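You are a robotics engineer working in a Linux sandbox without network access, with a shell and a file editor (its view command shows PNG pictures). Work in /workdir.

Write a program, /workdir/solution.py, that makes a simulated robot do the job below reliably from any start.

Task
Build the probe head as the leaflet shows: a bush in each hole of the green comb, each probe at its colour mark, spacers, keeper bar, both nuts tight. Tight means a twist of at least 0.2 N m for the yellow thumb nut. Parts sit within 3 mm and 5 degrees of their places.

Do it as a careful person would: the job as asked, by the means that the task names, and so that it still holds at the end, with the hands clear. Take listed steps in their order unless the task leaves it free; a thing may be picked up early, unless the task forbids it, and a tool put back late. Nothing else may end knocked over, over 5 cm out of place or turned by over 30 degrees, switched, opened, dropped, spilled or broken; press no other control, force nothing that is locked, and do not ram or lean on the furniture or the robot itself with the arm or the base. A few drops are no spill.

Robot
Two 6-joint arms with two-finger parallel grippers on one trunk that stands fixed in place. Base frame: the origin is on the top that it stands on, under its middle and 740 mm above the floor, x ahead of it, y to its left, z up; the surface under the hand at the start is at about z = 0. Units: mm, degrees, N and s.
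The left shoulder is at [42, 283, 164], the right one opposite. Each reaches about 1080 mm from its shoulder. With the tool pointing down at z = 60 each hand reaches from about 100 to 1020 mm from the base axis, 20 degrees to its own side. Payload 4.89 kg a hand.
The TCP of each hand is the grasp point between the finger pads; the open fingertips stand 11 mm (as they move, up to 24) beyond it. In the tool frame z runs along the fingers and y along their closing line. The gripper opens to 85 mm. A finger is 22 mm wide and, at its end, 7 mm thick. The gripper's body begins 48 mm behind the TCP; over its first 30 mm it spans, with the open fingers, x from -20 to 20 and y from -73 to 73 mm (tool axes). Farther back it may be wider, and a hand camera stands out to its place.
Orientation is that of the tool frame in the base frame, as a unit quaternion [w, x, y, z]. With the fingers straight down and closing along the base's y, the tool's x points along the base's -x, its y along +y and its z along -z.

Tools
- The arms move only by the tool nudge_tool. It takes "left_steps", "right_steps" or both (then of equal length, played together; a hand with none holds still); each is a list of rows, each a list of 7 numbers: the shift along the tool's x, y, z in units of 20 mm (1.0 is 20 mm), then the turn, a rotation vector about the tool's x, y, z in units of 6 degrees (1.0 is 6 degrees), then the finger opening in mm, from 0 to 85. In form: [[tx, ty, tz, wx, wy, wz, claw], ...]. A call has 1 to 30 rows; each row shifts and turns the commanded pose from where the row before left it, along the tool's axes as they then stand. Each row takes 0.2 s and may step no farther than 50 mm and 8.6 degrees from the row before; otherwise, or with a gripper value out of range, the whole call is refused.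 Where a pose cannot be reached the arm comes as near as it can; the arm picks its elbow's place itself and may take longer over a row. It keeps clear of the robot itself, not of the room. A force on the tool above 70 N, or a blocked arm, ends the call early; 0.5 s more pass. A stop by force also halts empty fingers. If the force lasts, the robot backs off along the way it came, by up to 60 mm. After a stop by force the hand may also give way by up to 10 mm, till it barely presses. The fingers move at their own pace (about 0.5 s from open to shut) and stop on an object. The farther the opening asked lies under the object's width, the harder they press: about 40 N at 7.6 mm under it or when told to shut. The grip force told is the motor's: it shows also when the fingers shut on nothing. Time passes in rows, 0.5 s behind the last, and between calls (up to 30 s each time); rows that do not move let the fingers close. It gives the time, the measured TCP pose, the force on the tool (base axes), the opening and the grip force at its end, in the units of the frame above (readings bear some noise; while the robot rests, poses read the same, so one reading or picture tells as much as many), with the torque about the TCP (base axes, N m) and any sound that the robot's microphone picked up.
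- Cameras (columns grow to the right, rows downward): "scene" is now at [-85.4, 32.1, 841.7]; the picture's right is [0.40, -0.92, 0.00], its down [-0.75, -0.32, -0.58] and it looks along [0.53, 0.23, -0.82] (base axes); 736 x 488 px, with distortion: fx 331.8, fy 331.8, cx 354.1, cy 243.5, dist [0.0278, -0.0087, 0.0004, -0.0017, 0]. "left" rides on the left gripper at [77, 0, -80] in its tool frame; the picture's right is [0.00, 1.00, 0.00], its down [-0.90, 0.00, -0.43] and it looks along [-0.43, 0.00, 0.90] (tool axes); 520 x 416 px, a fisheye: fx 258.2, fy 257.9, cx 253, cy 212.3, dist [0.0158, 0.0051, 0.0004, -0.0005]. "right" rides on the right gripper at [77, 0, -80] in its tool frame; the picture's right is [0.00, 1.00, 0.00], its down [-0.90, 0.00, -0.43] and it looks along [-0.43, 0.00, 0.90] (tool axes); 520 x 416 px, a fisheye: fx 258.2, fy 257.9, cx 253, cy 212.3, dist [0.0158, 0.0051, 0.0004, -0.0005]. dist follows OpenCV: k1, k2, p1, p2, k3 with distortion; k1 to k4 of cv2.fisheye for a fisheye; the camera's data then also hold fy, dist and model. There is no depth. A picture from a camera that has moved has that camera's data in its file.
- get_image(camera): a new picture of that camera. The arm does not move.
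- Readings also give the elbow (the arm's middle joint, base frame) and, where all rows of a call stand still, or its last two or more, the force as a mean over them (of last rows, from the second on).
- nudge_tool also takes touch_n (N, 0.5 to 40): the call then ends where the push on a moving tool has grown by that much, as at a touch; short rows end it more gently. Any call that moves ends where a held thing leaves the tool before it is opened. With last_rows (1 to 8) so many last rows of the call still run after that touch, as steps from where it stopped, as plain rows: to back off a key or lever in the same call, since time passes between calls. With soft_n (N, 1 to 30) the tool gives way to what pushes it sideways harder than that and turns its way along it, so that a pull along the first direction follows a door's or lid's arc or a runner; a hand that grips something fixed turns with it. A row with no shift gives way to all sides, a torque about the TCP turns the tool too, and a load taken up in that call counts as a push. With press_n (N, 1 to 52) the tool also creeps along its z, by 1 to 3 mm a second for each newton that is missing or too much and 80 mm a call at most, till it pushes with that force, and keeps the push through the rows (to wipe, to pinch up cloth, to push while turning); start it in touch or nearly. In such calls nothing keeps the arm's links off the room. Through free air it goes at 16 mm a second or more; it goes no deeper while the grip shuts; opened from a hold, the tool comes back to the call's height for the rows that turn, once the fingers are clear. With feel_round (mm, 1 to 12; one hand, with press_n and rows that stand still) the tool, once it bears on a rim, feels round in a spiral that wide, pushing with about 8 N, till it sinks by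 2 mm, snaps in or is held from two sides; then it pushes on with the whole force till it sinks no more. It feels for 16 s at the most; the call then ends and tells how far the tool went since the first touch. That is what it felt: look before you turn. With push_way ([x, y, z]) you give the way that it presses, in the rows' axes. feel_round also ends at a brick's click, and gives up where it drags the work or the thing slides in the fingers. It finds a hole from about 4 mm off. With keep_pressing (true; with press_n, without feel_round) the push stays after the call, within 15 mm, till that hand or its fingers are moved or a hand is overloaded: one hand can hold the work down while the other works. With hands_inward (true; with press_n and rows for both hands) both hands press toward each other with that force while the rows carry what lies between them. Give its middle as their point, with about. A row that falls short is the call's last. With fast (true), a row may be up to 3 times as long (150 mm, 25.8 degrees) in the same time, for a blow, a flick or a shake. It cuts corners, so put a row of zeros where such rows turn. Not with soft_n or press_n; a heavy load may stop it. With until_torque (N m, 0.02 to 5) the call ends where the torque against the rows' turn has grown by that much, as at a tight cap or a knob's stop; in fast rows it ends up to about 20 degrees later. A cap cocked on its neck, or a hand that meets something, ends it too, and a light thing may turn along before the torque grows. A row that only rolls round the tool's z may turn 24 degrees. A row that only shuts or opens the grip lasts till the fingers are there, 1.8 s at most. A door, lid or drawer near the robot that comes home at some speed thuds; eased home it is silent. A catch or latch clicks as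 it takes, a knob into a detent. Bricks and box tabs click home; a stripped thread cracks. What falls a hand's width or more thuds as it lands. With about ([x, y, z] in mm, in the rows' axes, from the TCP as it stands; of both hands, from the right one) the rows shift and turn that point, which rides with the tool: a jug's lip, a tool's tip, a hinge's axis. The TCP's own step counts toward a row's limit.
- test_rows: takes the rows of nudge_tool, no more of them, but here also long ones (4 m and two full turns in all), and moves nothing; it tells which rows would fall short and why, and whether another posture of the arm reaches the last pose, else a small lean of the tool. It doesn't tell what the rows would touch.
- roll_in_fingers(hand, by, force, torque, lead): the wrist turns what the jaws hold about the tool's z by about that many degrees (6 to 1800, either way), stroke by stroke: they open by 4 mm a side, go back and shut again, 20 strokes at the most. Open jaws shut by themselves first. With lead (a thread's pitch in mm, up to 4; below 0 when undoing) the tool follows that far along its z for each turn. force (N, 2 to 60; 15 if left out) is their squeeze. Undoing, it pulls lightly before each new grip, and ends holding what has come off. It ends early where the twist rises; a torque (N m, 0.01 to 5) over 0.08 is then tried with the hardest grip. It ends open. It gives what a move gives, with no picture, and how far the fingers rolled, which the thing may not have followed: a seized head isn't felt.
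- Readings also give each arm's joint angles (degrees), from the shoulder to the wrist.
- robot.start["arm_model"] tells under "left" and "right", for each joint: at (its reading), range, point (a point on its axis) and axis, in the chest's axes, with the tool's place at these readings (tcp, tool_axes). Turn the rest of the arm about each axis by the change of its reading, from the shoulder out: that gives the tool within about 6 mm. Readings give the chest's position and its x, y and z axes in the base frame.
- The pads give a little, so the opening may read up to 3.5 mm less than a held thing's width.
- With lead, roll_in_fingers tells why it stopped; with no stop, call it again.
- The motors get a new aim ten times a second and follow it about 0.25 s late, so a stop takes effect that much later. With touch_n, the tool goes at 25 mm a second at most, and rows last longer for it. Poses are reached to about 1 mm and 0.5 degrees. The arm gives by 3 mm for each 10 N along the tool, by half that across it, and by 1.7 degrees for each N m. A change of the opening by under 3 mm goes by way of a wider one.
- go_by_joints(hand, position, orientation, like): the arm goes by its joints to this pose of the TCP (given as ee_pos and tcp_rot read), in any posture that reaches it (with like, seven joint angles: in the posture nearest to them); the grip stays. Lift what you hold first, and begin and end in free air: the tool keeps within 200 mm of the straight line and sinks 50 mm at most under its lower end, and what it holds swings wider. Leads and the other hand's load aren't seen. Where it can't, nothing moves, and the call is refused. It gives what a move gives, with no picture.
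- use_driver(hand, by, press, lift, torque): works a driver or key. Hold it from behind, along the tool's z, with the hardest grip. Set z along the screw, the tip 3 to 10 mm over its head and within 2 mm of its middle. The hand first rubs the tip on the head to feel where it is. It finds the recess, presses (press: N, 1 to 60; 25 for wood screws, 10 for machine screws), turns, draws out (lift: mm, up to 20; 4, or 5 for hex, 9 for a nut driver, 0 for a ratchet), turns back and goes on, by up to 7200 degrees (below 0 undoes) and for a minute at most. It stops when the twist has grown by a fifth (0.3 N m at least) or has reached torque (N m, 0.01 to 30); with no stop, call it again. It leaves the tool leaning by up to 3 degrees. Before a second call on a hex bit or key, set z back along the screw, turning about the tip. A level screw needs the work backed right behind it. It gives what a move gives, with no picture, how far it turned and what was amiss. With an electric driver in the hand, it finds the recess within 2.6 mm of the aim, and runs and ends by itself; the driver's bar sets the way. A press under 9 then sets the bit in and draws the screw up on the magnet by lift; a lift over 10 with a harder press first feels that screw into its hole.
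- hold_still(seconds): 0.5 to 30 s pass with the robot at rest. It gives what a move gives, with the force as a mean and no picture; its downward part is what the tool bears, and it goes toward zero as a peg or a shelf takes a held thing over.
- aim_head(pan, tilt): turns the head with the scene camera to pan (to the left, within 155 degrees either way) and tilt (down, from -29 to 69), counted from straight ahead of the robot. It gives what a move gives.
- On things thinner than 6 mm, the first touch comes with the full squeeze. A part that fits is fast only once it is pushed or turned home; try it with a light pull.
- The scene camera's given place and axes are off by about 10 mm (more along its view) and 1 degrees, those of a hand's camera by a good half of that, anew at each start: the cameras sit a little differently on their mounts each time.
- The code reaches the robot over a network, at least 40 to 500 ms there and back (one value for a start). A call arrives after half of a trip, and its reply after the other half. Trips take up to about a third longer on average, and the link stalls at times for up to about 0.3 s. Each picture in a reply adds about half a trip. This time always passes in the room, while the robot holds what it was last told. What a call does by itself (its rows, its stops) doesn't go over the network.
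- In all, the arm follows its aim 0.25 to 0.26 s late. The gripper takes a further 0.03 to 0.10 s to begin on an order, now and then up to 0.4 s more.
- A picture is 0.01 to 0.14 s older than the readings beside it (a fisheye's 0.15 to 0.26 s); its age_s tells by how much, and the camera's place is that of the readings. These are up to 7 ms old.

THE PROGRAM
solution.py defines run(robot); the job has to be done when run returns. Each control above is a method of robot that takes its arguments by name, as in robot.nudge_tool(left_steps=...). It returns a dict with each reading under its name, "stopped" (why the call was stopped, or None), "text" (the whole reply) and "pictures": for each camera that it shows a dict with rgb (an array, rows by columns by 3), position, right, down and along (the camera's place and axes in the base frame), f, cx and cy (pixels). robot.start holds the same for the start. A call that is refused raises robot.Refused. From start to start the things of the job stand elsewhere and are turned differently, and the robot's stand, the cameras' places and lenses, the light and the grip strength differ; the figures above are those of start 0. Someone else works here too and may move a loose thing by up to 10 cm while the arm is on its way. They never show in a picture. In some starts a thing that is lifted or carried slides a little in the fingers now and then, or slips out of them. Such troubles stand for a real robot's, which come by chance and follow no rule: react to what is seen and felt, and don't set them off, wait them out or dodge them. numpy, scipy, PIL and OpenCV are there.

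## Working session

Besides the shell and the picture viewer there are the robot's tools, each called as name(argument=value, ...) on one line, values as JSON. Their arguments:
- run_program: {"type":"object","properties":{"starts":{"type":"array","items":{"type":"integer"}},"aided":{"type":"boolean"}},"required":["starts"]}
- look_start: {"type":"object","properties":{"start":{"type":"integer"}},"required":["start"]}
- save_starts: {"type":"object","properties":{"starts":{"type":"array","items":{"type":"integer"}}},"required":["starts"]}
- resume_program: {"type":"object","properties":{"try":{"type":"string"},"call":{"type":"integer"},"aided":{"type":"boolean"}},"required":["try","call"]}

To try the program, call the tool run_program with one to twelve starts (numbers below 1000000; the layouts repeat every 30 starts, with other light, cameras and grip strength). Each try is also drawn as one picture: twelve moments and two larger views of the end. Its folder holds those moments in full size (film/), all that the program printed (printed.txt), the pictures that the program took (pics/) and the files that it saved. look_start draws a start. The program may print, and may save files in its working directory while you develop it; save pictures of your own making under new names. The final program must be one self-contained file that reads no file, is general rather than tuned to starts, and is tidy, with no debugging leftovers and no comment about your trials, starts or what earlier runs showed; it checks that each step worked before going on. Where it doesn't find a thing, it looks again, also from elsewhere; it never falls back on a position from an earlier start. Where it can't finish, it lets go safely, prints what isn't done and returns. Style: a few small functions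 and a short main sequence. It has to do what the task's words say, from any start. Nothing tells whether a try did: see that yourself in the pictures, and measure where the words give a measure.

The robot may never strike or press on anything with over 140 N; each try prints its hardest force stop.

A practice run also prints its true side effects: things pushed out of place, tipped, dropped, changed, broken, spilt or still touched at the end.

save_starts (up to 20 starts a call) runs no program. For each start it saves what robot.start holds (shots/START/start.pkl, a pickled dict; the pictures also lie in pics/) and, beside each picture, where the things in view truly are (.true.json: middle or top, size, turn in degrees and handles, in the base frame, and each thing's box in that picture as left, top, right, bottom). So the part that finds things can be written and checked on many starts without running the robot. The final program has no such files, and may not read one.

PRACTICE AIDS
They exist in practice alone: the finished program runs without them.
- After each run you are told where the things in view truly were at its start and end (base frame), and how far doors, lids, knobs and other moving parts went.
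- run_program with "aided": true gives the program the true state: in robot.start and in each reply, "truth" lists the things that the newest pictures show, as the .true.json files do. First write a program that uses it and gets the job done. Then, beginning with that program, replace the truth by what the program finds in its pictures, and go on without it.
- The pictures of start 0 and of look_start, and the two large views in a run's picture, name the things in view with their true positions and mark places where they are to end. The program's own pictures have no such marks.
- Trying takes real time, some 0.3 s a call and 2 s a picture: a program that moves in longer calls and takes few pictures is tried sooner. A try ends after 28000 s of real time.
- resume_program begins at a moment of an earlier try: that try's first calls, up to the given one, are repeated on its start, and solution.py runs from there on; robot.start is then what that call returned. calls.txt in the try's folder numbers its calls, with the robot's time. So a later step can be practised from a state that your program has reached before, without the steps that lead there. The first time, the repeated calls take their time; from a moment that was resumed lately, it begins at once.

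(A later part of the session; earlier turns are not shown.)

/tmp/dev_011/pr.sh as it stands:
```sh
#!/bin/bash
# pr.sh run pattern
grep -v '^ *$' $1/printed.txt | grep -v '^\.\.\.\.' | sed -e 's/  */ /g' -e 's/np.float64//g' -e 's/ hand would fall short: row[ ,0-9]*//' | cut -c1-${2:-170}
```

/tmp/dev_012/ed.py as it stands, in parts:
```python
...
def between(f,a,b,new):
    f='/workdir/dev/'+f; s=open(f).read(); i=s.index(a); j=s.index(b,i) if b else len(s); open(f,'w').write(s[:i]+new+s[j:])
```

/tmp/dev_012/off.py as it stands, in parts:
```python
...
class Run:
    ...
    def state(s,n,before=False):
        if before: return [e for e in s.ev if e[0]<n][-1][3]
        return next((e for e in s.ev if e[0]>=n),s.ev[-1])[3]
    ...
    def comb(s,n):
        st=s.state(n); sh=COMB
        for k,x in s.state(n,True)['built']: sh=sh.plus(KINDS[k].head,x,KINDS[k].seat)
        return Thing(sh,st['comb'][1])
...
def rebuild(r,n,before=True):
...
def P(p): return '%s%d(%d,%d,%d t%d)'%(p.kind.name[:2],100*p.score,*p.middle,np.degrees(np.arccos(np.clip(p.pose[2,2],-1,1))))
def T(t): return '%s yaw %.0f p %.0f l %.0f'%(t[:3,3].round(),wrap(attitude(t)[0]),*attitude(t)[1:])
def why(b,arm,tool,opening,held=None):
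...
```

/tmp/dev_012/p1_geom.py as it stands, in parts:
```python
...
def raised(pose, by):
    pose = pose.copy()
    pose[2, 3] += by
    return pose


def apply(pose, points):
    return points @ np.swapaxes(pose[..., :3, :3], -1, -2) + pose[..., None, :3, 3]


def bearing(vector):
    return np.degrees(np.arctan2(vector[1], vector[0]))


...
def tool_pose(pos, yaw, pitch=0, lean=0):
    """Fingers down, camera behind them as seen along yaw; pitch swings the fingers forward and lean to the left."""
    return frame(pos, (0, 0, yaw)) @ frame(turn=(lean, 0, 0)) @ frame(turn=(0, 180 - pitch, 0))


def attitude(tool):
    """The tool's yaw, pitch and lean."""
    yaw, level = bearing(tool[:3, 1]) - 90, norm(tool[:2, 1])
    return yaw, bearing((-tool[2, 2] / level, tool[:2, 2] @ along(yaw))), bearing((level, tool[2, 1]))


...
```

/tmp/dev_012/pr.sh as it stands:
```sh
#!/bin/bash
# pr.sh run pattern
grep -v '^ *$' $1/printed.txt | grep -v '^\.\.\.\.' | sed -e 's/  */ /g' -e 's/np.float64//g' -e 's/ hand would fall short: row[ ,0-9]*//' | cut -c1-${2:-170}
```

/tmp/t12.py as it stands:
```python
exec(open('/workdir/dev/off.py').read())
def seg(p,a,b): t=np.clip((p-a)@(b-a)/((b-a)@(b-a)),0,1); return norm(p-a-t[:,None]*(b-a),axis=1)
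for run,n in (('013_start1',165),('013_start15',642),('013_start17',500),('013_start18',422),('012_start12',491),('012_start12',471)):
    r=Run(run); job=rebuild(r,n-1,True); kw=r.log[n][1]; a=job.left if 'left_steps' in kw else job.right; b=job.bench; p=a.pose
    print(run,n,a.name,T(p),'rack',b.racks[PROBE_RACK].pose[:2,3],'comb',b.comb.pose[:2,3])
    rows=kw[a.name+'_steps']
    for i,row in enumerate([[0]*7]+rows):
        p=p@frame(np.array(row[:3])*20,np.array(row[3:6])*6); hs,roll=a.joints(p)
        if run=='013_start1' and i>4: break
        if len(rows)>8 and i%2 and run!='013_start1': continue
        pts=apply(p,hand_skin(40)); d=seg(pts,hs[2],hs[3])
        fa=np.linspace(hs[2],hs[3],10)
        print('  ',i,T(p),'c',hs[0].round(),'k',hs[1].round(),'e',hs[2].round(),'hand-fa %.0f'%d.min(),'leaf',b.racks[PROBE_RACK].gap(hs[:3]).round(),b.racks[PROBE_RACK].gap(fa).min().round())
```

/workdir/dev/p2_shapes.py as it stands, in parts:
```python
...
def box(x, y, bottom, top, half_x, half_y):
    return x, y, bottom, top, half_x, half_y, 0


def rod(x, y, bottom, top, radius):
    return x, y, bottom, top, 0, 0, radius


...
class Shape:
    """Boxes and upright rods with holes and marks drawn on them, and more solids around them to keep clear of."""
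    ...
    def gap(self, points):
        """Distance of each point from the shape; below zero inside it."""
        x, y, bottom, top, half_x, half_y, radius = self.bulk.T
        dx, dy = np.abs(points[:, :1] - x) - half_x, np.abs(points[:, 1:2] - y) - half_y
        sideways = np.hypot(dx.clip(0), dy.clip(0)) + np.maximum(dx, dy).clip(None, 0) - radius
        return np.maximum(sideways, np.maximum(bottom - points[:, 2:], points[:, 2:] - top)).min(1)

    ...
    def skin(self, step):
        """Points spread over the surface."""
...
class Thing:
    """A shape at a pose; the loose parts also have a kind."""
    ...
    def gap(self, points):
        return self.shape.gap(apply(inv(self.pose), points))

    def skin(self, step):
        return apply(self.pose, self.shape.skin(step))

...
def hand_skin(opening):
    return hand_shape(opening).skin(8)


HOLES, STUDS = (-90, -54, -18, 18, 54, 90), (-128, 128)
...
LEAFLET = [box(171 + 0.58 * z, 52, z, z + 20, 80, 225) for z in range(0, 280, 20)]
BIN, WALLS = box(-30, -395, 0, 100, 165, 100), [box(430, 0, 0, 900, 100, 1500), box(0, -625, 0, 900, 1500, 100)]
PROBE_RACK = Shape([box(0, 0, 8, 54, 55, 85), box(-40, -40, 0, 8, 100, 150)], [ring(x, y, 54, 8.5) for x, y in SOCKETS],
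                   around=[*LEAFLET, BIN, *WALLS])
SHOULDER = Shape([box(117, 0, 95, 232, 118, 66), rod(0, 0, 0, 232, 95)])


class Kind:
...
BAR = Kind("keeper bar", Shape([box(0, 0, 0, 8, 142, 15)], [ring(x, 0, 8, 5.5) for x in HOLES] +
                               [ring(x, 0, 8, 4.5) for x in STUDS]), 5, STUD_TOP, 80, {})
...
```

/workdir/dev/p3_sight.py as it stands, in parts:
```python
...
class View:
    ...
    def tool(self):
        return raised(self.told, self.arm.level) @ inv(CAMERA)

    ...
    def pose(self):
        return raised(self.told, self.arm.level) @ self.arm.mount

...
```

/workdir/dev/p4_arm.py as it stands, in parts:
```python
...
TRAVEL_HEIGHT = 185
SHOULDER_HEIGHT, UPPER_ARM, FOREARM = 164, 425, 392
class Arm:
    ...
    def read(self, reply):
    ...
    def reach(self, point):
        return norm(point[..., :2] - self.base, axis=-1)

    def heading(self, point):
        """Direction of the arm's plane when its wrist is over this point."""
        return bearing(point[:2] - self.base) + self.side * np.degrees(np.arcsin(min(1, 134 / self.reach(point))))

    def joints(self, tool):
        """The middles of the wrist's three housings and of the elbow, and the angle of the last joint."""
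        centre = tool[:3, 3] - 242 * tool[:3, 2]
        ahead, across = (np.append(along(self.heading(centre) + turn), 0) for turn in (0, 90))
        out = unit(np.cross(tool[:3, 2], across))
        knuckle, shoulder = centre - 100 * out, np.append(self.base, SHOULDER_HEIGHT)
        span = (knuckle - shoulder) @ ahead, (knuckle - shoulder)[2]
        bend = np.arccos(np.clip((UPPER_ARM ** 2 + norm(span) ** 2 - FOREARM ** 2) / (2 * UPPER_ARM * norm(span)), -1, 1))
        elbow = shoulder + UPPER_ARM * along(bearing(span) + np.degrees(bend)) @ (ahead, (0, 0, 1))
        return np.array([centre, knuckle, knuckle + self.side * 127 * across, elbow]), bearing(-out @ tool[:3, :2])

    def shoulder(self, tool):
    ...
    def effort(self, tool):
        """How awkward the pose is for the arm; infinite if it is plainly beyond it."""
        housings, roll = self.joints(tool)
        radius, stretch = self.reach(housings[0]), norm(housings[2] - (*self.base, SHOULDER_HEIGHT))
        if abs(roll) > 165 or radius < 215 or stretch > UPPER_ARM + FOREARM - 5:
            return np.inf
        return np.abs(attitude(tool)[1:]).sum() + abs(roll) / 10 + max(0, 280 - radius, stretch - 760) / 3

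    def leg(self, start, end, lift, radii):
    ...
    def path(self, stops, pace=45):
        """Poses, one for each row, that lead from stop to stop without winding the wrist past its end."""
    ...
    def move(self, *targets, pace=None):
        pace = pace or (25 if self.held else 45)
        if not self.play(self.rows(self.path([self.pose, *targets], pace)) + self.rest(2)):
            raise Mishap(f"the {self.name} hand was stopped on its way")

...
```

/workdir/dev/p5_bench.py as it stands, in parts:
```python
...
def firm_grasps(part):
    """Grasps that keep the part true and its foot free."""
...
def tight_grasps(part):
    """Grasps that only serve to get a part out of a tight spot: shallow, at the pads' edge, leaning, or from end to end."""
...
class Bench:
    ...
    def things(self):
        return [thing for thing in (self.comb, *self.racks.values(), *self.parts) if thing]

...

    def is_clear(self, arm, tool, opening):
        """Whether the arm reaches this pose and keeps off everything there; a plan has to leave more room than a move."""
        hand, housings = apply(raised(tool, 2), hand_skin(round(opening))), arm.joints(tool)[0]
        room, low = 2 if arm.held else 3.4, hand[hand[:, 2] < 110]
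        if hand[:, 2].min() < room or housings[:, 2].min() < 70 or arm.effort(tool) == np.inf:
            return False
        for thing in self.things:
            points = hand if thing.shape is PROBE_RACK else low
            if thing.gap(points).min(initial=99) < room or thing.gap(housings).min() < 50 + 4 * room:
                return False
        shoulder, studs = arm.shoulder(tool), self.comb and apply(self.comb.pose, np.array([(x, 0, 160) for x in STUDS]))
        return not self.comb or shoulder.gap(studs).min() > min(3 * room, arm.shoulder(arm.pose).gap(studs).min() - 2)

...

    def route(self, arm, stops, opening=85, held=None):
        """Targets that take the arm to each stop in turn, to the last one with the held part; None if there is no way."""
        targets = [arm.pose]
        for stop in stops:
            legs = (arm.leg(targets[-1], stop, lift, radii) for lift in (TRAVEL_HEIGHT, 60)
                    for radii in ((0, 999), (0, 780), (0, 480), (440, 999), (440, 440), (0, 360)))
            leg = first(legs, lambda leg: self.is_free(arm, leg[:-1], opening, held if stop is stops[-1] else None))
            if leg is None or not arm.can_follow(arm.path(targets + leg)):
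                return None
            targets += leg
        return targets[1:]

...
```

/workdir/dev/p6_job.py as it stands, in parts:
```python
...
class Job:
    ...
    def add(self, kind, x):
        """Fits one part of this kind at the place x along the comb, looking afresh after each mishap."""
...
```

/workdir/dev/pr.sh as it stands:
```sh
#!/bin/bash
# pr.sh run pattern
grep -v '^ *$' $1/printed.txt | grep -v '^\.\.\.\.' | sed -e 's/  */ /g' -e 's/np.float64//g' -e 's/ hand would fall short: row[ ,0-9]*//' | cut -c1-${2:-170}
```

View /tmp/a.png

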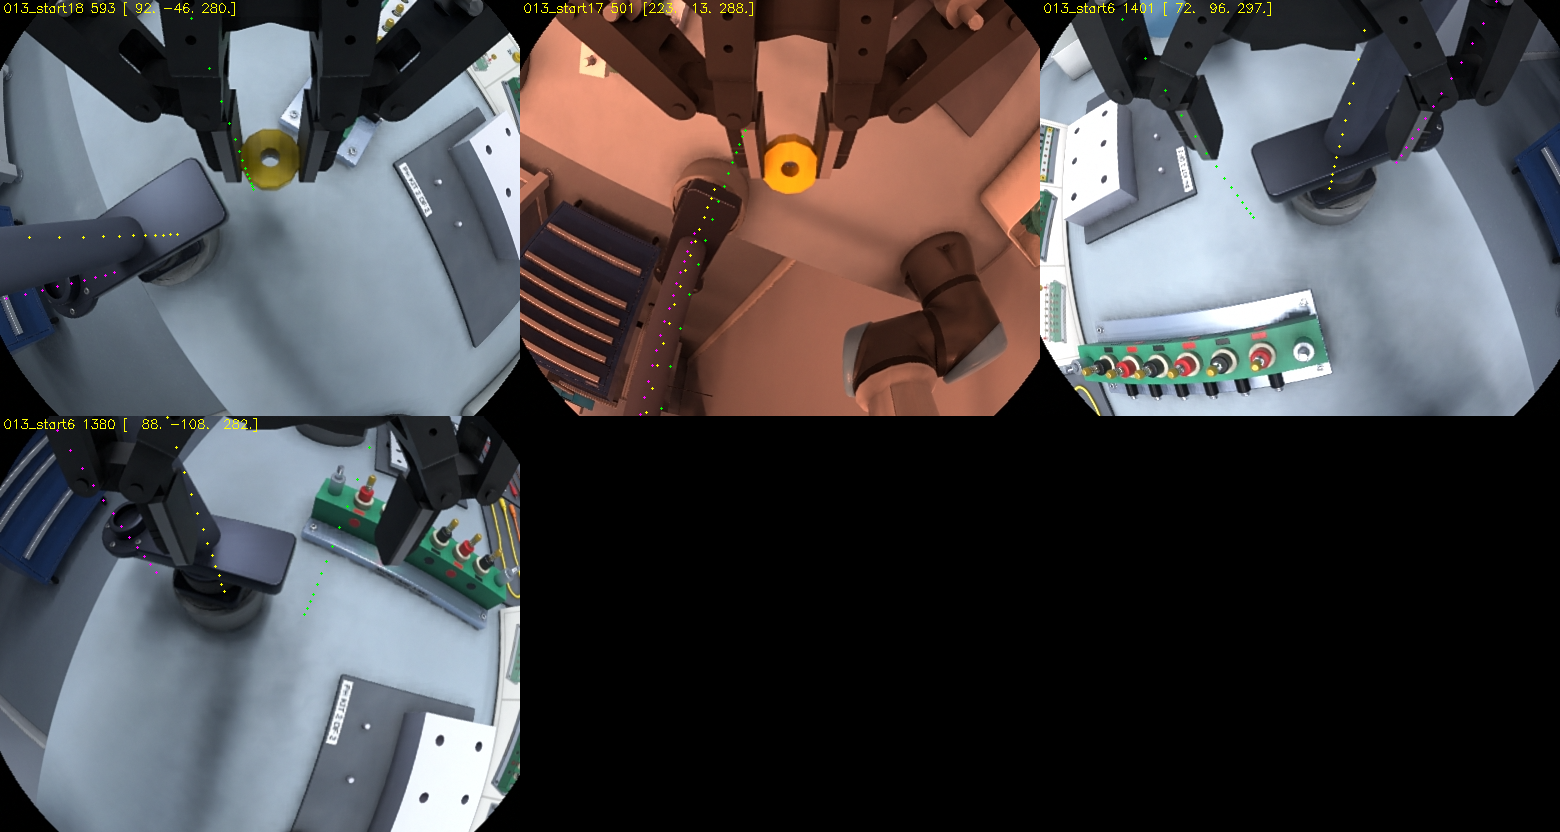

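```bash
cd /workdir; dev/pr.sh runs/013_start6 200 | grep -v "look_at_held" | awk '/=========== keeper/{p=1} p' | grep -v "test \[" | head -30; cat /tmp/t2.py
```

```text
#568 822s add =========== keeper bar 0
Trying again: the left hand cannot get at the keeper bar.
#585 848s inspect None 
#594 861s survey ke83(197,453) 
Trying again: the right hand cannot get at the keeper bar.
#634 894s inspect None 
#645 904s survey ke83(197,453) (7 cpu)
Trying again: the left hand cannot get at the keeper bar.
#703 940s inspect None 
#712 952s survey ke82(197,453) 
Trying again: the right hand cannot get at the keeper bar.
#817 1005s inspect None 
#828 1015s survey ke82(197,453) (6 cpu)
Trying again: the left hand cannot get at the keeper bar.
#886 1049s inspect None 
#895 1062s survey ke83(197,454) 
Trying again: the right hand cannot get at the keeper bar.
#1000 1114s inspect None 
#1011 1124s survey ke83(197,454) (6 cpu)
Trying again: the left hand cannot get at the keeper bar.
#1069 1159s inspect None 
#1078 1172s survey ke84(197,453) 
Trying again: the right hand cannot get at the keeper bar.
#1183 1224s inspect None 
#1194 1233s survey ke84(197,453) (5 cpu)
Trying again: the left hand cannot get at the keeper bar.
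#1252 1267s inspect None 
#1261 1280s survey ke83(197,454) 
#1294 1314s survey ke78(197,454) (7 cpu)
#1324 1354s survey ke78(197,454) (23 cpu)
exec(open("/workdir/dev/off.py").read())
def T(t): return '%s yaw %.0f p %.0f l %.0f'%(t[:3,3].round(),wrap(attitude(t)[0]),*attitude(t)[1:])
for s,kind,c in ((10,BLACK_PROBE,(345,-45,8)),(12,RED_PROBE,(361,297,8)),(15,RED_PROBE,(480,188,8)),(5,BUSH,(480,162,19)),(1,BUSH,(426,538,10)),(19,BUSH,(472,343,13))):
    r=Run(f'011_start{s}'); c=np.array(c,float); job=rebuild(r,len(r.log)-3); b=job.bench; b.parts=[p for p in b.parts if p.kind is not kind]
    vs=[r.view(n) for n in nearest_views(r,c,4,truth_near(r,c)[-1][0])]
    area=c[:2]+((-80,-80),(80,80))
    ps=find_parts(Survey(vs,*area),[],(kind,),[t for t in b.things if t.kind in (None,BAR)],FLOORS); print(s,[P(p) for p in ps],[round(v.pose[2,3]) for v in vs])
    p=min(ps,key=lambda p:norm(p.middle-c)); seat=b.comb.pose@flat(90,0,0,kind.seat)
    for arm in (job.left,job.right):
        arm.pose=tool_pose((300,arm.side*200,250),arm.heading(np.array([300,arm.side*200])))
        t=time.time(); pl=b.plan(arm,p,seat,True)
        print('   ',arm.name,pl and (T(pl[0].tool),pl[0].width,pl[0].opening,'seat' if pl[1] is seat else (pl[1][:3,3].round(),pl[1][2,2].round(1))),'%.1fs'%(time.time()-t))
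```

```bash
cd /workdir; export OMP_NUM_THREADS=1; cat > /tmp/t14.py <<'E'
exec(open('/workdir/dev/off.py').read())
import os
for run in sorted(glob.glob('/workdir/runs/01[123]_*')):
    run=os.path.basename(run); r=Run(run); J=[]
    for i,(name,kw,rep) in enumerate(r.log):
        if name=='nudge_tool' and not (run=='013_start1' and i>164):
            a='left' if 'left_steps' in kw else 'right'; J.append(rep[a+'_joint angles'])
    J=np.array(J); print(run,'j2',J[:,1].min(),J[:,1].max(),'el',J[:,3].min(),J[:,3].max(),'w1',J[:,4].min(),J[:,4].max(),'w2',J[:,5].min(),J[:,5].max(),'w3',J[:,6].min(),J[:,6].max())
E
python /tmp/t14.py
```

```text
011_start0 j2 -43.9 41.7 el 57.4 154.6 w1 64.5 143.3 w2 81.3 96.6 w3 -70.2 76.8
011_start1 j2 -46.7 39.8 el 56.8 154.2 w1 74.2 229.0 w2 81.4 140.7 w3 -145.7 83.3
011_start10 j2 -46.3 43.6 el 49.9 153.6 w1 64.6 166.3 w2 52.9 147.2 w3 -111.4 73.0
011_start12 j2 -46.4 42.9 el 50.6 149.3 w1 65.5 138.7 w2 81.4 102.2 w3 -70.4 70.6
011_start15 j2 -46.0 65.5 el 12.7 147.7 w1 44.5 164.7 w2 78.3 109.8 w3 -124.9 99.0
011_start16 j2 -44.2 56.3 el 26.9 154.0 w1 58.8 141.9 w2 76.2 106.4 w3 -138.7 70.0
011_start19 j2 -45.7 61.3 el 25.5 149.0 w1 67.0 147.7 w2 63.8 119.8 w3 -147.7 79.9
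011_start5 j2 -41.6 54.3 el 34.6 152.5 w1 53.9 158.4 w2 60.7 105.5 w3 -123.8 88.8
011_start6 j2 -45.0 40.7 el 86.9 158.9 w1 64.9 154.0 w2 81.4 113.0 w3 -70.5 161.5
011_start7 j2 -38.4 40.0 el 56.4 158.4 w1 71.4 143.0 w2 81.2 96.8 w3 -70.3 70.1
012_start1 j2 -45.4 35.4 el 87.8 159.8 w1 70.7 226.6 w2 78.4 139.3 w3 -144.6 160.1
012_start10 j2 -45.7 68.0 el 4.6 155.7 w1 56.9 162.3 w2 60.3 118.2 w3 -78.0 73.6
012_start11 j2 -39.0 38.2 el 63.3 157.7 w1 64.9 143.0 w2 81.3 118.3 w3 -70.0 115.6
012_start12 j2 -40.7 47.5 el 42.9 158.4 w1 61.1 143.0 w2 54.3 158.3 w3 -70.0 147.5
012_start15 j2 -43.0 68.4 el 1.1 150.8 w1 45.3 162.5 w2 76.7 109.7 w3 -70.3 99.4
012_start19 j2 -45.7 59.0 el 42.2 156.9 w1 66.3 147.3 w2 53.1 110.0 w3 -162.2 155.5
012_start2 j2 -41.5 53.8 el 31.2 153.9 w1 59.0 142.7 w2 81.2 96.9 w3 -70.2 161.6
012_start5 j2 -31.7 54.5 el 34.0 147.8 w1 53.4 138.4 w2 77.4 97.0 w3 -145.7 88.1
012_start6 j2 -45.2 34.6 el 65.0 155.9 w1 70.0 176.3 w2 80.9 116.9 w3 -152.2 81.8
012_start9 j2 -45.4 42.4 el 55.7 158.9 w1 63.3 174.8 w2 80.0 118.6 w3 -84.7 88.5
013_start1 j2 -32.9 27.0 el 103.4 154.1 w1 79.1 167.6 w2 81.3 158.1 w3 -85.3 70.0
013_start10 j2 -47.5 58.9 el 41.0 158.6 w1 60.2 167.9 w2 39.2 110.0 w3 -95.4 96.9
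013_start13 j2 -48.2 60.8 el 17.8 155.9 w1 49.6 179.4 w2 81.2 97.8 w3 -70.5 73.5
013_start14 j2 -38.2 36.9 el 65.6 158.8 w1 67.6 142.6 w2 81.2 114.5 w3 -70.2 70.0
013_start15 j2 -43.8 58.7 el 26.2 152.0 w1 51.9 163.1 w2 76.7 109.7 w3 -70.7 99.6
013_start17 j2 -35.8 42.4 el 55.9 155.2 w1 52.2 173.3 w2 75.0 116.1 w3 -70.2 70.0
013_start18 j2 -39.0 53.5 el 32.2 158.8 w1 70.6 246.0 w2 78.3 137.8 w3 -156.5 74.6
013_start3 j2 -44.7 54.5 el 31.9 158.4 w1 53.7 142.5 w2 81.4 105.9 w3 -69.9 73.2
013_start4 j2 -49.1 57.2 el 33.2 159.1 w1 65.6 142.8 w2 79.9 114.8 w3 -70.0 74.6
013_start5 j2 -35.7 54.5 el 34.2 158.9 w1 53.6 242.6 w2 46.1 109.9 w3 -89.5 159.0
013_start6 j2 -48.5 34.3 el 65.4 155.9 w1 69.2 181.2 w2 76.9 116.6 w3 -151.8 81.9
013_start8 j2 -45.6 48.0 el 42.2 157.7 w1 63.4 143.9 w2 59.9 120.0 w3 -70.6 116.6
```

```bash
cd /workdir; export OMP_NUM_THREADS=1; cat > /tmp/t15.py <<'E'
exec(open('/workdir/dev/off.py').read())
import collections
r=Run('013_start6')
job=rebuild(r,646,False); b=job.bench; arm=job.left
bar=[p for p in r.state(645,False)['parts'] if p[0]=='keeper bar'][0]; bar=Thing(BAR.shape,bar[1],BAR); b.parts=[p for p in b.parts if p.kind is not BAR]
print(bar.pose.round(1), b.comb.pose[:3,3],bearing(b.comb.pose[:,0]),{k is PROBE_RACK:v.pose[:2,3] for k,v in b.racks.items()},[P(p) for p in b.parts])
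arm.pose=tool_pose((300,200,250),arm.heading(np.array([300,200])))
for name,gs in (('firm',firm_grasps(bar)),('tight',tight_grasps(bar))):
    seen=set()
    for g in sorted(gs,key=lambda g:arm.effort(g.tool)+g.cost):
        k=T(g.tool)[-20:],round(g.tool[1,3]/30)
        if arm.effort(g.tool)==np.inf or k in seen: continue
        seen.add(k)
        held=g.held(g.tool)
        print(name,T(g.tool),'r %.0f'%arm.reach(arm.joints(g.tool)[0][0]),'eff %.0f'%arm.effort(g.tool),why(b,arm,g.tool,g.opening),[why(b,arm,raised(g.tool,h),g.opening,held) for h in (60,150)])
for n in range(568,585):
    if r.log[n][0]=='test_rows': print(n,r.log[n][2]['text'][:200])
for n in range(646,703):
    if r.log[n][0]=='test_rows': print(n,r.log[n][2]['text'][:200])
E
python /tmp/t15.py
```

```text
[[ -0.   -1.    0.  197.6]
 [  1.   -0.    0.  454. ]
 [ -0.    0.    1.   19.2]
 [  0.    0.    0.    1. ]] [221.27 130.28  -0.  ] -9.263872987623653 {True: array([ 297.06, -165.08]), False: array([297.73, 413.92])} ['nu81(239,-326,18 t0)', 'nu71(167,-250,18 t0)', 'sp31(112,-391,9 t90)']
firm [198. 494.  47.] yaw 90 p -30 l 0 r 239 eff 44 [] [['shoulder-held'], ['shoulder-held']]
firm [198. 530.  47.] yaw 90 p -30 l 0 r 269 eff 34 [] [['shoulder-held'], ['shoulder-held']]
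firm [198. 528.  47.] yaw 90 p -20 l 0 r 235 eff 35 [] [['shoulder-held'], ['shoulder-held']]
tight [198. 463.  44.] yaw 90 p -45 l 0 r 255 eff 54 [] [['shoulder-held'], ['shoulder-held']]
tight [198. 496.  46.] yaw 90 p -30 l 0 r 240 eff 43 [] [['shoulder-held'], ['shoulder-held']]
tight [198. 532.  46.] yaw 90 p -30 l 0 r 270 eff 33 [] [['shoulder-held'], ['shoulder-held']]
tight [198. 499.  44.] yaw 90 p -45 l 0 r 286 eff 45 [] [['shoulder-held'], ['shoulder-held']]
tight [198. 531.  46.] yaw 90 p -15 l 0 r 222 eff 35 [] [['shoulder-held'], ['shoulder-held']]
tight [198. 567.  46.] yaw 90 p -15 l 0 r 251 eff 25 [] [['shoulder-held'], ['shoulder-held']]
tight [198. 568.  46.] yaw 90 p -30 l 0 r 302 eff 30 [] [['shoulder-held'], ['shoulder-held']]
tight [198. 535.  44.] yaw 90 p -45 l 0 r 318 eff 45 [] [['shoulder-held'], ['shoulder-held']]
tight [198. 463.  46.] yaw 90 p -45 l 0 r 255 eff 54 [] [['shoulder-held'], ['shoulder-held']]
tight [198. 495.  47.] yaw 90 p -30 l 0 r 239 eff 44 [] [['shoulder-held'], ['shoulder-held']]
tight [198. 531.  47.] yaw 90 p -30 l 0 r 270 eff 34 [] [['shoulder-held'], ['shoulder-held']]
tight [198. 499.  46.] yaw 90 p -45 l 0 r 286 eff 45 [] [['shoulder-held'], ['shoulder-held']]
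tight [198. 427.  44.] yaw 90 p -45 l 0 r 225 eff 63 [] [['shoulder-held'], ['shoulder-held']]
tight [198. 528.  47.] yaw 90 p -15 l 0 r 220 eff 35 [] [['shoulder-held'], ['shoulder-held']]
tight [198. 564.  47.] yaw 90 p -15 l 0 r 249 eff 26 [] [['shoulder-held'], ['shoulder-held']]
tight [198. 571.  44.] yaw 90 p -45 l 0 r 350 eff 45 [] [['shoulder-held'], ['shoulder-held']]
tight [198. 373.  45.] yaw -90 p -45 l 0 r 258 eff 58 [] [[], []]
tight [198. 409.  44.] yaw -90 p -45 l 0 r 229 eff 69 [] [[], []]
tight [198. 567.  47.] yaw 90 p -30 l 0 r 301 eff 30 [] [['shoulder-held'], ['shoulder-held']]
tight [198. 492.  46.] yaw 90 p -30 l 0 r 237 eff 44 [] [['shoulder-held'], ['shoulder-held']]
tight [198. 340.  46.] yaw -90 p -30 l 0 r 243 eff 49 [] [[], []]
tight [198. 337.  45.] yaw -90 p -45 l 0 r 289 eff 50 [] [[], []]
tight [198. 523.  46.] yaw 90 p -15 l 0 r 215 eff 37 [] [['shoulder-held'], ['shoulder-held']]
tight [198. 535.  46.] yaw 90 p -45 l 0 r 318 eff 45 [] [['shoulder-held'], ['shoulder-held']]
tight [198. 340.  46.] yaw 90 p 30 l 0 r 243 eff 54 [] [[], []]
tight [198. 463.  47.] yaw 90 p -45 l 0 r 255 eff 54 [] [['shoulder-held'], ['shoulder-held']]
tight [198. 494.  49.] yaw 90 p -30 l 0 r 239 eff 44 [] [['shoulder-held'], ['shoulder-held']]
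tight [198. 530.  49.] yaw 90 p -30 l 0 r 269 eff 34 [] [['shoulder-held'], ['shoulder-held']]
tight [198. 499.  47.] yaw 90 p -45 l 0 r 286 eff 45 [] [['shoulder-held'], ['shoulder-held']]
tight [198. 427.  46.] yaw 90 p -45 l 0 r 225 eff 63 [] [['shoulder-held'], ['shoulder-held']]
tight [198. 526.  49.] yaw 90 p -15 l 0 r 218 eff 36 [] [['shoulder-held'], ['shoulder-held']]
tight [198. 562.  49.] yaw 90 p -15 l 0 r 247 eff 26 [] [['shoulder-held'], ['shoulder-held']]
tight [198. 571.  46.] yaw 90 p -45 l 0 r 350 eff 45 [] [['shoulder-held'], ['shoulder-held']]
tight [198. 566.  49.] yaw 90 p -30 l 0 r 300 eff 30 [] [['shoulder-held'], ['shoulder-held']]
tight [198. 523.  47.] yaw 90 p -15 l 0 r 215 eff 37 [] [['shoulder-held'], ['shoulder-held']]
tight [198. 535.  47.] yaw 90 p -45 l 0 r 318 eff 45 [] [['shoulder-held'], ['shoulder-held']]
tight [198. 341.  48.] yaw 90 p 30 l 0 r 243 eff 54 [] [[], []]
tight [198. 427.  47.] yaw 90 p -45 l 0 r 225 eff 63 [] [['shoulder-held'], ['shoulder-held']]
tight [198. 571.  47.] yaw 90 p -45 l 0 r 350 eff 45 [] [['shoulder-held'], ['shoulder-held']]
tight [198. 523.  49.] yaw 90 p -15 l 0 r 216 eff 37 [] [['shoulder-held'], ['shoulder-held']]
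tight [198. 342.  49.] yaw 90 p 30 l 0 r 242 eff 54 [] [[], []]
569 every row is in reach
571 left hand would fall short: row 26, 27, 28, 29, 30 (row 26: the arm would meet the robot's body; short by 14.0 mm and 0.0 degrees; no clear posture reaches the last pose from here; it does with the to
572 left hand would fall short: row 26, 27, 28, 29, 30 (row 26: the arm would meet the robot's body; short by 14.0 mm and 0.0 degrees; no clear posture reaches the last pose from here; it does with the to
573 left hand would fall short: row 30 (row 30: the arm would meet the robot's body; short by 38.0 mm and 0.0 degrees; no clear posture reaches the last pose from here; it does with the tool turned by [-1
574 left hand would fall short: row 30 (row 30: the arm would meet the robot's body; short by 38.0 mm and 0.0 degrees; no clear posture reaches the last pose from here; it does with the tool turned by [-1
575 left hand would fall short: row 29, 30 (row 29: the arm would meet the robot's body; short by 37.0 mm and 0.0 degrees; no clear posture reaches the last pose from here; it does with the tool turned by
576 left hand would fall short: row 29, 30 (row 29: the arm would meet the robot's body; short by 37.0 mm and 0.0 degrees; no clear posture reaches the last pose from here; it does with the tool turned by
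579 every row is in reach
583 every row is in reach
646 every row is in reach
648 left hand would fall short: row 27, 28, 29, 30 (row 27: the arm would meet the robot's body; short by 26.0 mm and 0.0 degrees; no clear posture reaches the last pose from here; it does with the tool t
649 left hand would fall short: row 27, 28, 29, 30 (row 27: the arm would meet the robot's body; short by 26.0 mm and 0.0 degrees; no clear posture reaches the last pose from here; it does with the tool t
650 left hand would fall short: row 29, 30 (row 29: the arm would meet the robot's body; short by 7.0 mm and 0.0 degrees; no clear posture reaches the last pose from here; it does with the tool turned by 
651 left hand would fall short: row 29, 30 (row 29: the arm would meet the robot's body; short by 7.0 mm and 0.0 degrees; no clear posture reaches the last pose from here; it does with the tool turned by 
652 left hand would fall short: row 28, 29, 30 (row 28: the arm would meet the robot's body; short by 6.0 mm and 0.0 degrees; no clear posture reaches the last pose from here; it does with the tool turned
653 left hand would fall short: row 28, 29, 30 (row 28: the arm would meet the robot's body; short by 6.0 mm and 0.0 degrees; no clear posture reaches the last pose from here; it does with the tool turned
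654 left hand would fall short: row 27, 28, 29, 30 (row 27: the arm would meet the robot's body; short by 26.0 mm and 0.0 degrees; no clear posture reaches the last pose from here; it does with the tool t
655 left hand would fall short: row 27, 28, 29, 30 (row 27: the arm would meet the robot's body; short by 26.0 mm and 0.0 degrees; no clear posture reaches the last pose from here; it does with the tool t
656 left hand would fall short: row 27, 28, 29, 30 (row 27: the arm would meet the robot's body; short by 26.0 mm and 0.0 degrees; no clear posture reaches the last pose from here; it does with the tool t
657 left hand would fall short: row 29, 30 (row 29: the arm would meet the robot's body; short by 7.0 mm and 0.0 degrees; no clear posture reaches the last pose from here; it does with the tool turned by 
658 left hand would fall short: row 29, 30 (row 29: the arm would meet the robot's body; short by 7.0 mm and 0.0 degrees; no clear posture reaches the last pose from here; it does with the tool turned by 
659 left hand would fall short: row 29, 30 (row 29: the arm would meet the robot's body; short by 7.0 mm and 0.0 degrees; no clear posture reaches the last pose from here; it does with the tool turned by 
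660 left hand would fall short: row 28, 29, 30 (row 28: the arm would meet the robot's body; short by 6.0 mm and 0.0 degrees; no clear posture reaches the last pose from here; it does with the tool turned
661 left hand would fall short: row 28, 29, 30 (row 28: the arm would meet the robot's body; short by 6.0 mm and 0.0 degrees; no clear posture reaches the last pose from here; it does with the tool turned
662 left hand would fall short: row 28, 29, 30 (row 28: the arm would meet the robot's body; short by 6.0 mm and 0.0 degrees; no clear posture reaches the last pose from here; it does with the tool turned
663 left hand would fall short: row 26, 27, 28, 29, 30 (row 26: the arm would meet the robot's body; short by 20.0 mm and 0.0 degrees; no clear posture reaches the last pose from here; it does with the to
664 left hand would fall short: row 26, 27, 28, 29, 30 (row 26: the arm would meet the robot's body; short by 20.0 mm and 0.0 degrees; no clear posture reaches the last pose from here; it does with the to
665 left hand would fall short: row 26, 27, 28, 29, 30 (row 26: the arm would meet the robot's body; short by 20.0 mm and 0.0 degrees; no clear posture reaches the last pose from here; it does with the to
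666 left hand would fall short: row 27, 28, 29, 30 (row 27: the arm would meet the robot's body; short by 26.0 mm and 0.0 degrees; no clear posture reaches the last pose from here; it does with the tool t
667 left hand would fall short: row 27, 28, 29, 30 (row 27: the arm would meet the robot's body; short by 26.0 mm and 0.0 degrees; no clear posture reaches the last pose from here; it does with the tool t
668 left hand would fall short: row 27, 28, 29, 30 (row 27: the arm would meet the robot's body; short by 26.0 mm and 0.0 degrees; no clear posture reaches the last pose from here; it does with the tool t
669 left hand would fall short: row 29, 30 (row 29: the arm would meet the robot's body; short by 6.0 mm and 0.0 degrees; no clear posture reaches the last pose from here; it does with the tool turned by 
670 left hand would fall short: row 29, 30 (row 29: the arm would meet the robot's body; short by 6.0 mm and 0.0 degrees; no clear posture reaches the last pose from here; it does with the tool turned by 
671 left hand would fall short: row 29, 30 (row 29: the arm would meet the robot's body; short by 6.0 mm and 0.0 degrees; no clear posture reaches the last pose from here; it does with the tool turned by 
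672 left hand would fall short: row 27, 28, 29, 30 (row 27: the arm would meet the robot's body; short by 50.0 mm and 0.0 degrees; no clear posture reaches the last pose from here; it does with the tool t
673 left hand would fall short: row 27, 28, 29, 30 (row 27: the arm would meet the robot's body; short by 50.0 mm and 0.0 degrees; no clear posture reaches the last pose from here; it does with the tool t
674 left hand would fall short: row 27, 28, 29, 30 (row 27: the arm would meet the robot's body; short by 50.0 mm and 0.0 degrees; no clear posture reaches the last pose from here; it does with the tool t
675 left hand would fall short: row 28, 29, 30 (row 28: the arm would meet the robot's body; short by 16.0 mm and 0.0 degrees; no clear posture reaches the last pose from here; it does with the tool turne
676 left hand would fall short: row 28, 29, 30 (row 28: the arm would meet the robot's body; short by 16.0 mm and 0.0 degrees; no clear posture reaches the last pose from here; it does with the tool turne
677 left hand would fall short: row 28, 29, 30 (row 28: the arm would meet the robot's body; short by 16.0 mm and 0.0 degrees; no clear posture reaches the last pose from here; it does with the tool turne
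678 left hand would fall short: row 30 (row 30: the arm would meet the robot's body; short by 39.0 mm and 0.0 degrees; no clear posture reaches the last pose from here; it does with the tool turned by [-1
679 left hand would fall short: row 30 (row 30: the arm would meet the robot's body; short by 39.0 mm and 0.0 degrees; no clear posture reaches the last pose from here; it does with the tool turned by [-1
680 left hand would fall short: row 30 (row 30: the arm would meet the robot's body; short by 39.0 mm and 0.0 degrees; no clear posture reaches the last pose from here; it does with the tool turned by [-1
681 every row is in reach
682 every row is in reach
683 every row is in reach
684 every row is in reach
685 every row is in reach
686 every row is in reach
687 left hand would fall short: row 26, 27, 28, 29, 30 (row 26: the arm would meet the robot's body; short by 20.0 mm and 0.0 degrees; no clear posture reaches the last pose from here; it does with the to
688 left hand would fall short: row 26, 27, 28, 29, 30 (row 26: the arm would meet the robot's body; short by 20.0 mm and 0.0 degrees; no clear posture reaches the last pose from here; it does with the to
689 left hand would fall short: row 26, 27, 28, 29, 30 (row 26: the arm would meet the robot's body; short by 20.0 mm and 0.0 degrees; no clear posture reaches the last pose from here; it does with the to
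690 left hand would fall short: row 27, 28, 29, 30 (row 27: the arm would meet the robot's body; short by 26.0 mm and 0.0 degrees; no clear posture reaches the last pose from here; it does with the tool t
691 left hand would fall short: row 27, 28, 29, 30 (row 27: the arm would meet the robot's body; short by 26.0 mm and 0.0 degrees; no clear posture reaches the last pose from here; it does with the tool t
692 left hand would fall short: row 27, 28, 29, 30 (row 27: the arm would meet the robot's body; short by 26.0 mm and 0.0 degrees; no clear posture reaches the last pose from here; it does with the tool t
693 left hand would fall short: row 29, 30 (row 29: the arm would meet the robot's body; short by 6.0 mm and 0.0 degrees; no clear posture reaches the last pose from here; it does with the tool turned by 
694 left hand would fall short: row 29, 30 (row 29: the arm would meet the robot's body; short by 6.0 mm and 0.0 degrees; no clear posture reaches the last pose from here; it does with the tool turned by 
695 left hand would fall short: row 29, 30 (row 29: the arm would meet the robot's body; short by 6.0 mm and 0.0 degrees; no clear posture reaches the last pose from here; it does with the tool turned by 
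697 every row is in reach
701 every row is in reach
```

```bash
cd /workdir; export OMP_NUM_THREADS=1; mkdir -p /tmp/dev_013; cp dev/p*.py /tmp/dev_013/; cat > /tmp/e1.py <<'E'
exec(open('/workdir/dev/ed.py').read())
rep('p4_arm.py','''        """The middles of the wrist's three housings and of the elbow, and the angle of the last joint."""''',
'''        """The middles of the wrist's three housings and of the elbow, the last joint's angle, and the wrist's fold."""''')
rep('p4_arm.py','''        return np.array([centre, knuckle, knuckle + self.side * 127 * across, elbow]), bearing(-out @ tool[:3, :2])
''','''        housings = np.array([centre, knuckle - 40 * out, knuckle + self.side * 127 * across, elbow])
        return housings, bearing(-out @ tool[:3, :2]), np.degrees(np.arcsin(tool[:3, 2] @ across))
''')
rep('p4_arm.py','''        housings, roll = self.joints(tool)
''','''        housings, roll, fold = self.joints(tool)
''')
rep('p4_arm.py','''        if abs(roll) > 165 or radius < 215 or stretch > UPPER_ARM + FOREARM - 5:
            return np.inf
        return np.abs(attitude(tool)[1:]).sum() + abs(roll) / 10 + max(0, 280 - radius, stretch - 760) / 3
''','''        if abs(roll) > 165 or abs(fold) > (50 if self.held else 45) or radius < 215 or stretch > UPPER_ARM + FOREARM - 5:
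            return np.inf
        return np.abs(attitude(tool)[1:]).sum() + abs(roll) / 10 + max(0, 280 - radius, stretch - 760, 3 * abs(fold) - 90) / 3
''')
rep('p2_shapes.py','box(0, -625, 0, 900, 1500, 100)]','box(0, -605, 0, 900, 1500, 100)]')
rep('p2_shapes.py','''SHOULDER = Shape([box(117, 0, 95, 232, 118, 66), rod(0, 0, 0, 232, 95)])
''','''SHOULDER = Shape([box(117, 0, 95, 232, 118, 66), rod(0, 0, 0, 232, 95)])
MAST = Thing(Shape([rod(0, 0, 0, 110, 45), rod(0, 0, 110, 160, 62), rod(-35, 0, 160, 800, 45)]), np.eye(4))
''')
rep('p5_bench.py','''(self.comb, *self.racks.values(), *self.parts) if thing]''','''(self.comb, MAST, *self.racks.values(), *self.parts) if thing]''')
between('p5_bench.py','    def is_clear(','    def route(','''    def elbow_room(self, arm, tool):
        """How far the arm's joints stay from the bench and from everything on it."""
        housings = arm.joints(tool)[0]
        return min(housings[:, 2].min() - 8, *(thing.gap(housings).min() for thing in self.things))

    def is_clear(self, arm, tool, opening):
        """Whether the arm reaches this pose and keeps off everything there; a plan has to leave more room than a move."""
        hand = apply(raised(tool, 2), hand_skin(round(opening)))
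        room, low = 2 if arm.held else 3.4, hand[hand[:, 2] < 110]
        if hand[:, 2].min() < room or arm.effort(tool) == np.inf or self.elbow_room(arm, tool) < 50 + 4 * room:
            return False
        if any(thing.gap(hand if thing.shape is PROBE_RACK else low).min(initial=99) < room for thing in self.things):
            return False
        shoulder, studs = arm.shoulder(tool), self.comb and apply(self.comb.pose, np.array([(x, 0, 160) for x in STUDS]))
        return not self.comb or shoulder.gap(studs).min() > min(3 * room, arm.shoulder(arm.pose).gap(studs).min() - 2)

    def is_free(self, arm, stops, opening, held):
        """Whether the way through the stops is clear; its first poses may still be in the tight spot where it starts."""
        has_left, least_room = False, min(55, self.elbow_room(arm, stops[0]) - 3)
        for index, tool in enumerate(arm.path(stops)):
            load = apply(tool, held.skin(20)) if held else None
            if held and arm.shoulder(tool).gap(load).min() < (3 if arm.held else 10):
                return False
            is_clear = self.is_clear(arm, tool, opening) and not (held and min(thing.gap(load).min() for thing in self.things) < 5)
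            if not is_clear and (index > 3 or has_left or self.elbow_room(arm, tool) < least_room):
                return False
            has_left = is_clear
        return has_left

''')
rep('p5_bench.py','for lift in (TRAVEL_HEIGHT, 60)','for lift in (TRAVEL_HEIGHT, 60, 35)')
E
python /tmp/e1.py; cat dev/ed.py; grep -n "joints(" dev/*.py; sed -i 's/hs,roll=a.joints/hs,roll,_=a.joints/' /tmp/t12.py
```

```text
def rep(f,a,b,n=1):
    f='/workdir/dev/'+f; s=open(f).read(); assert s.count(a)>=1,(f,a); assert n!=1 or s.count(a)==1,(f,a,s.count(a)); open(f,'w').write(s.replace(a,b))
def between(f,a,b,new):
    f='/workdir/dev/'+f; s=open(f).read(); i=s.index(a); j=s.index(b,i) if b else len(s); open(f,'w').write(s[:i]+new+s[j:])
dev/off.py:119:    hand,hs=apply(raised(tool,2),hand_skin(round(opening))),arm.joints(tool)[0]; out=[]
dev/p4_arm.py:40:    def joints(self, tool):
dev/p4_arm.py:53:        return Thing(SHOULDER, flat(*self.base, self.heading(self.joints(tool)[0][0]) - 90 * self.side))
dev/p4_arm.py:57:        housings, roll, fold = self.joints(tool)
dev/p4_arm.py:76:            heading = self.heading(self.joints(tool)[0][0])
dev/p5_bench.py:109:        housings = arm.joints(tool)[0]
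```

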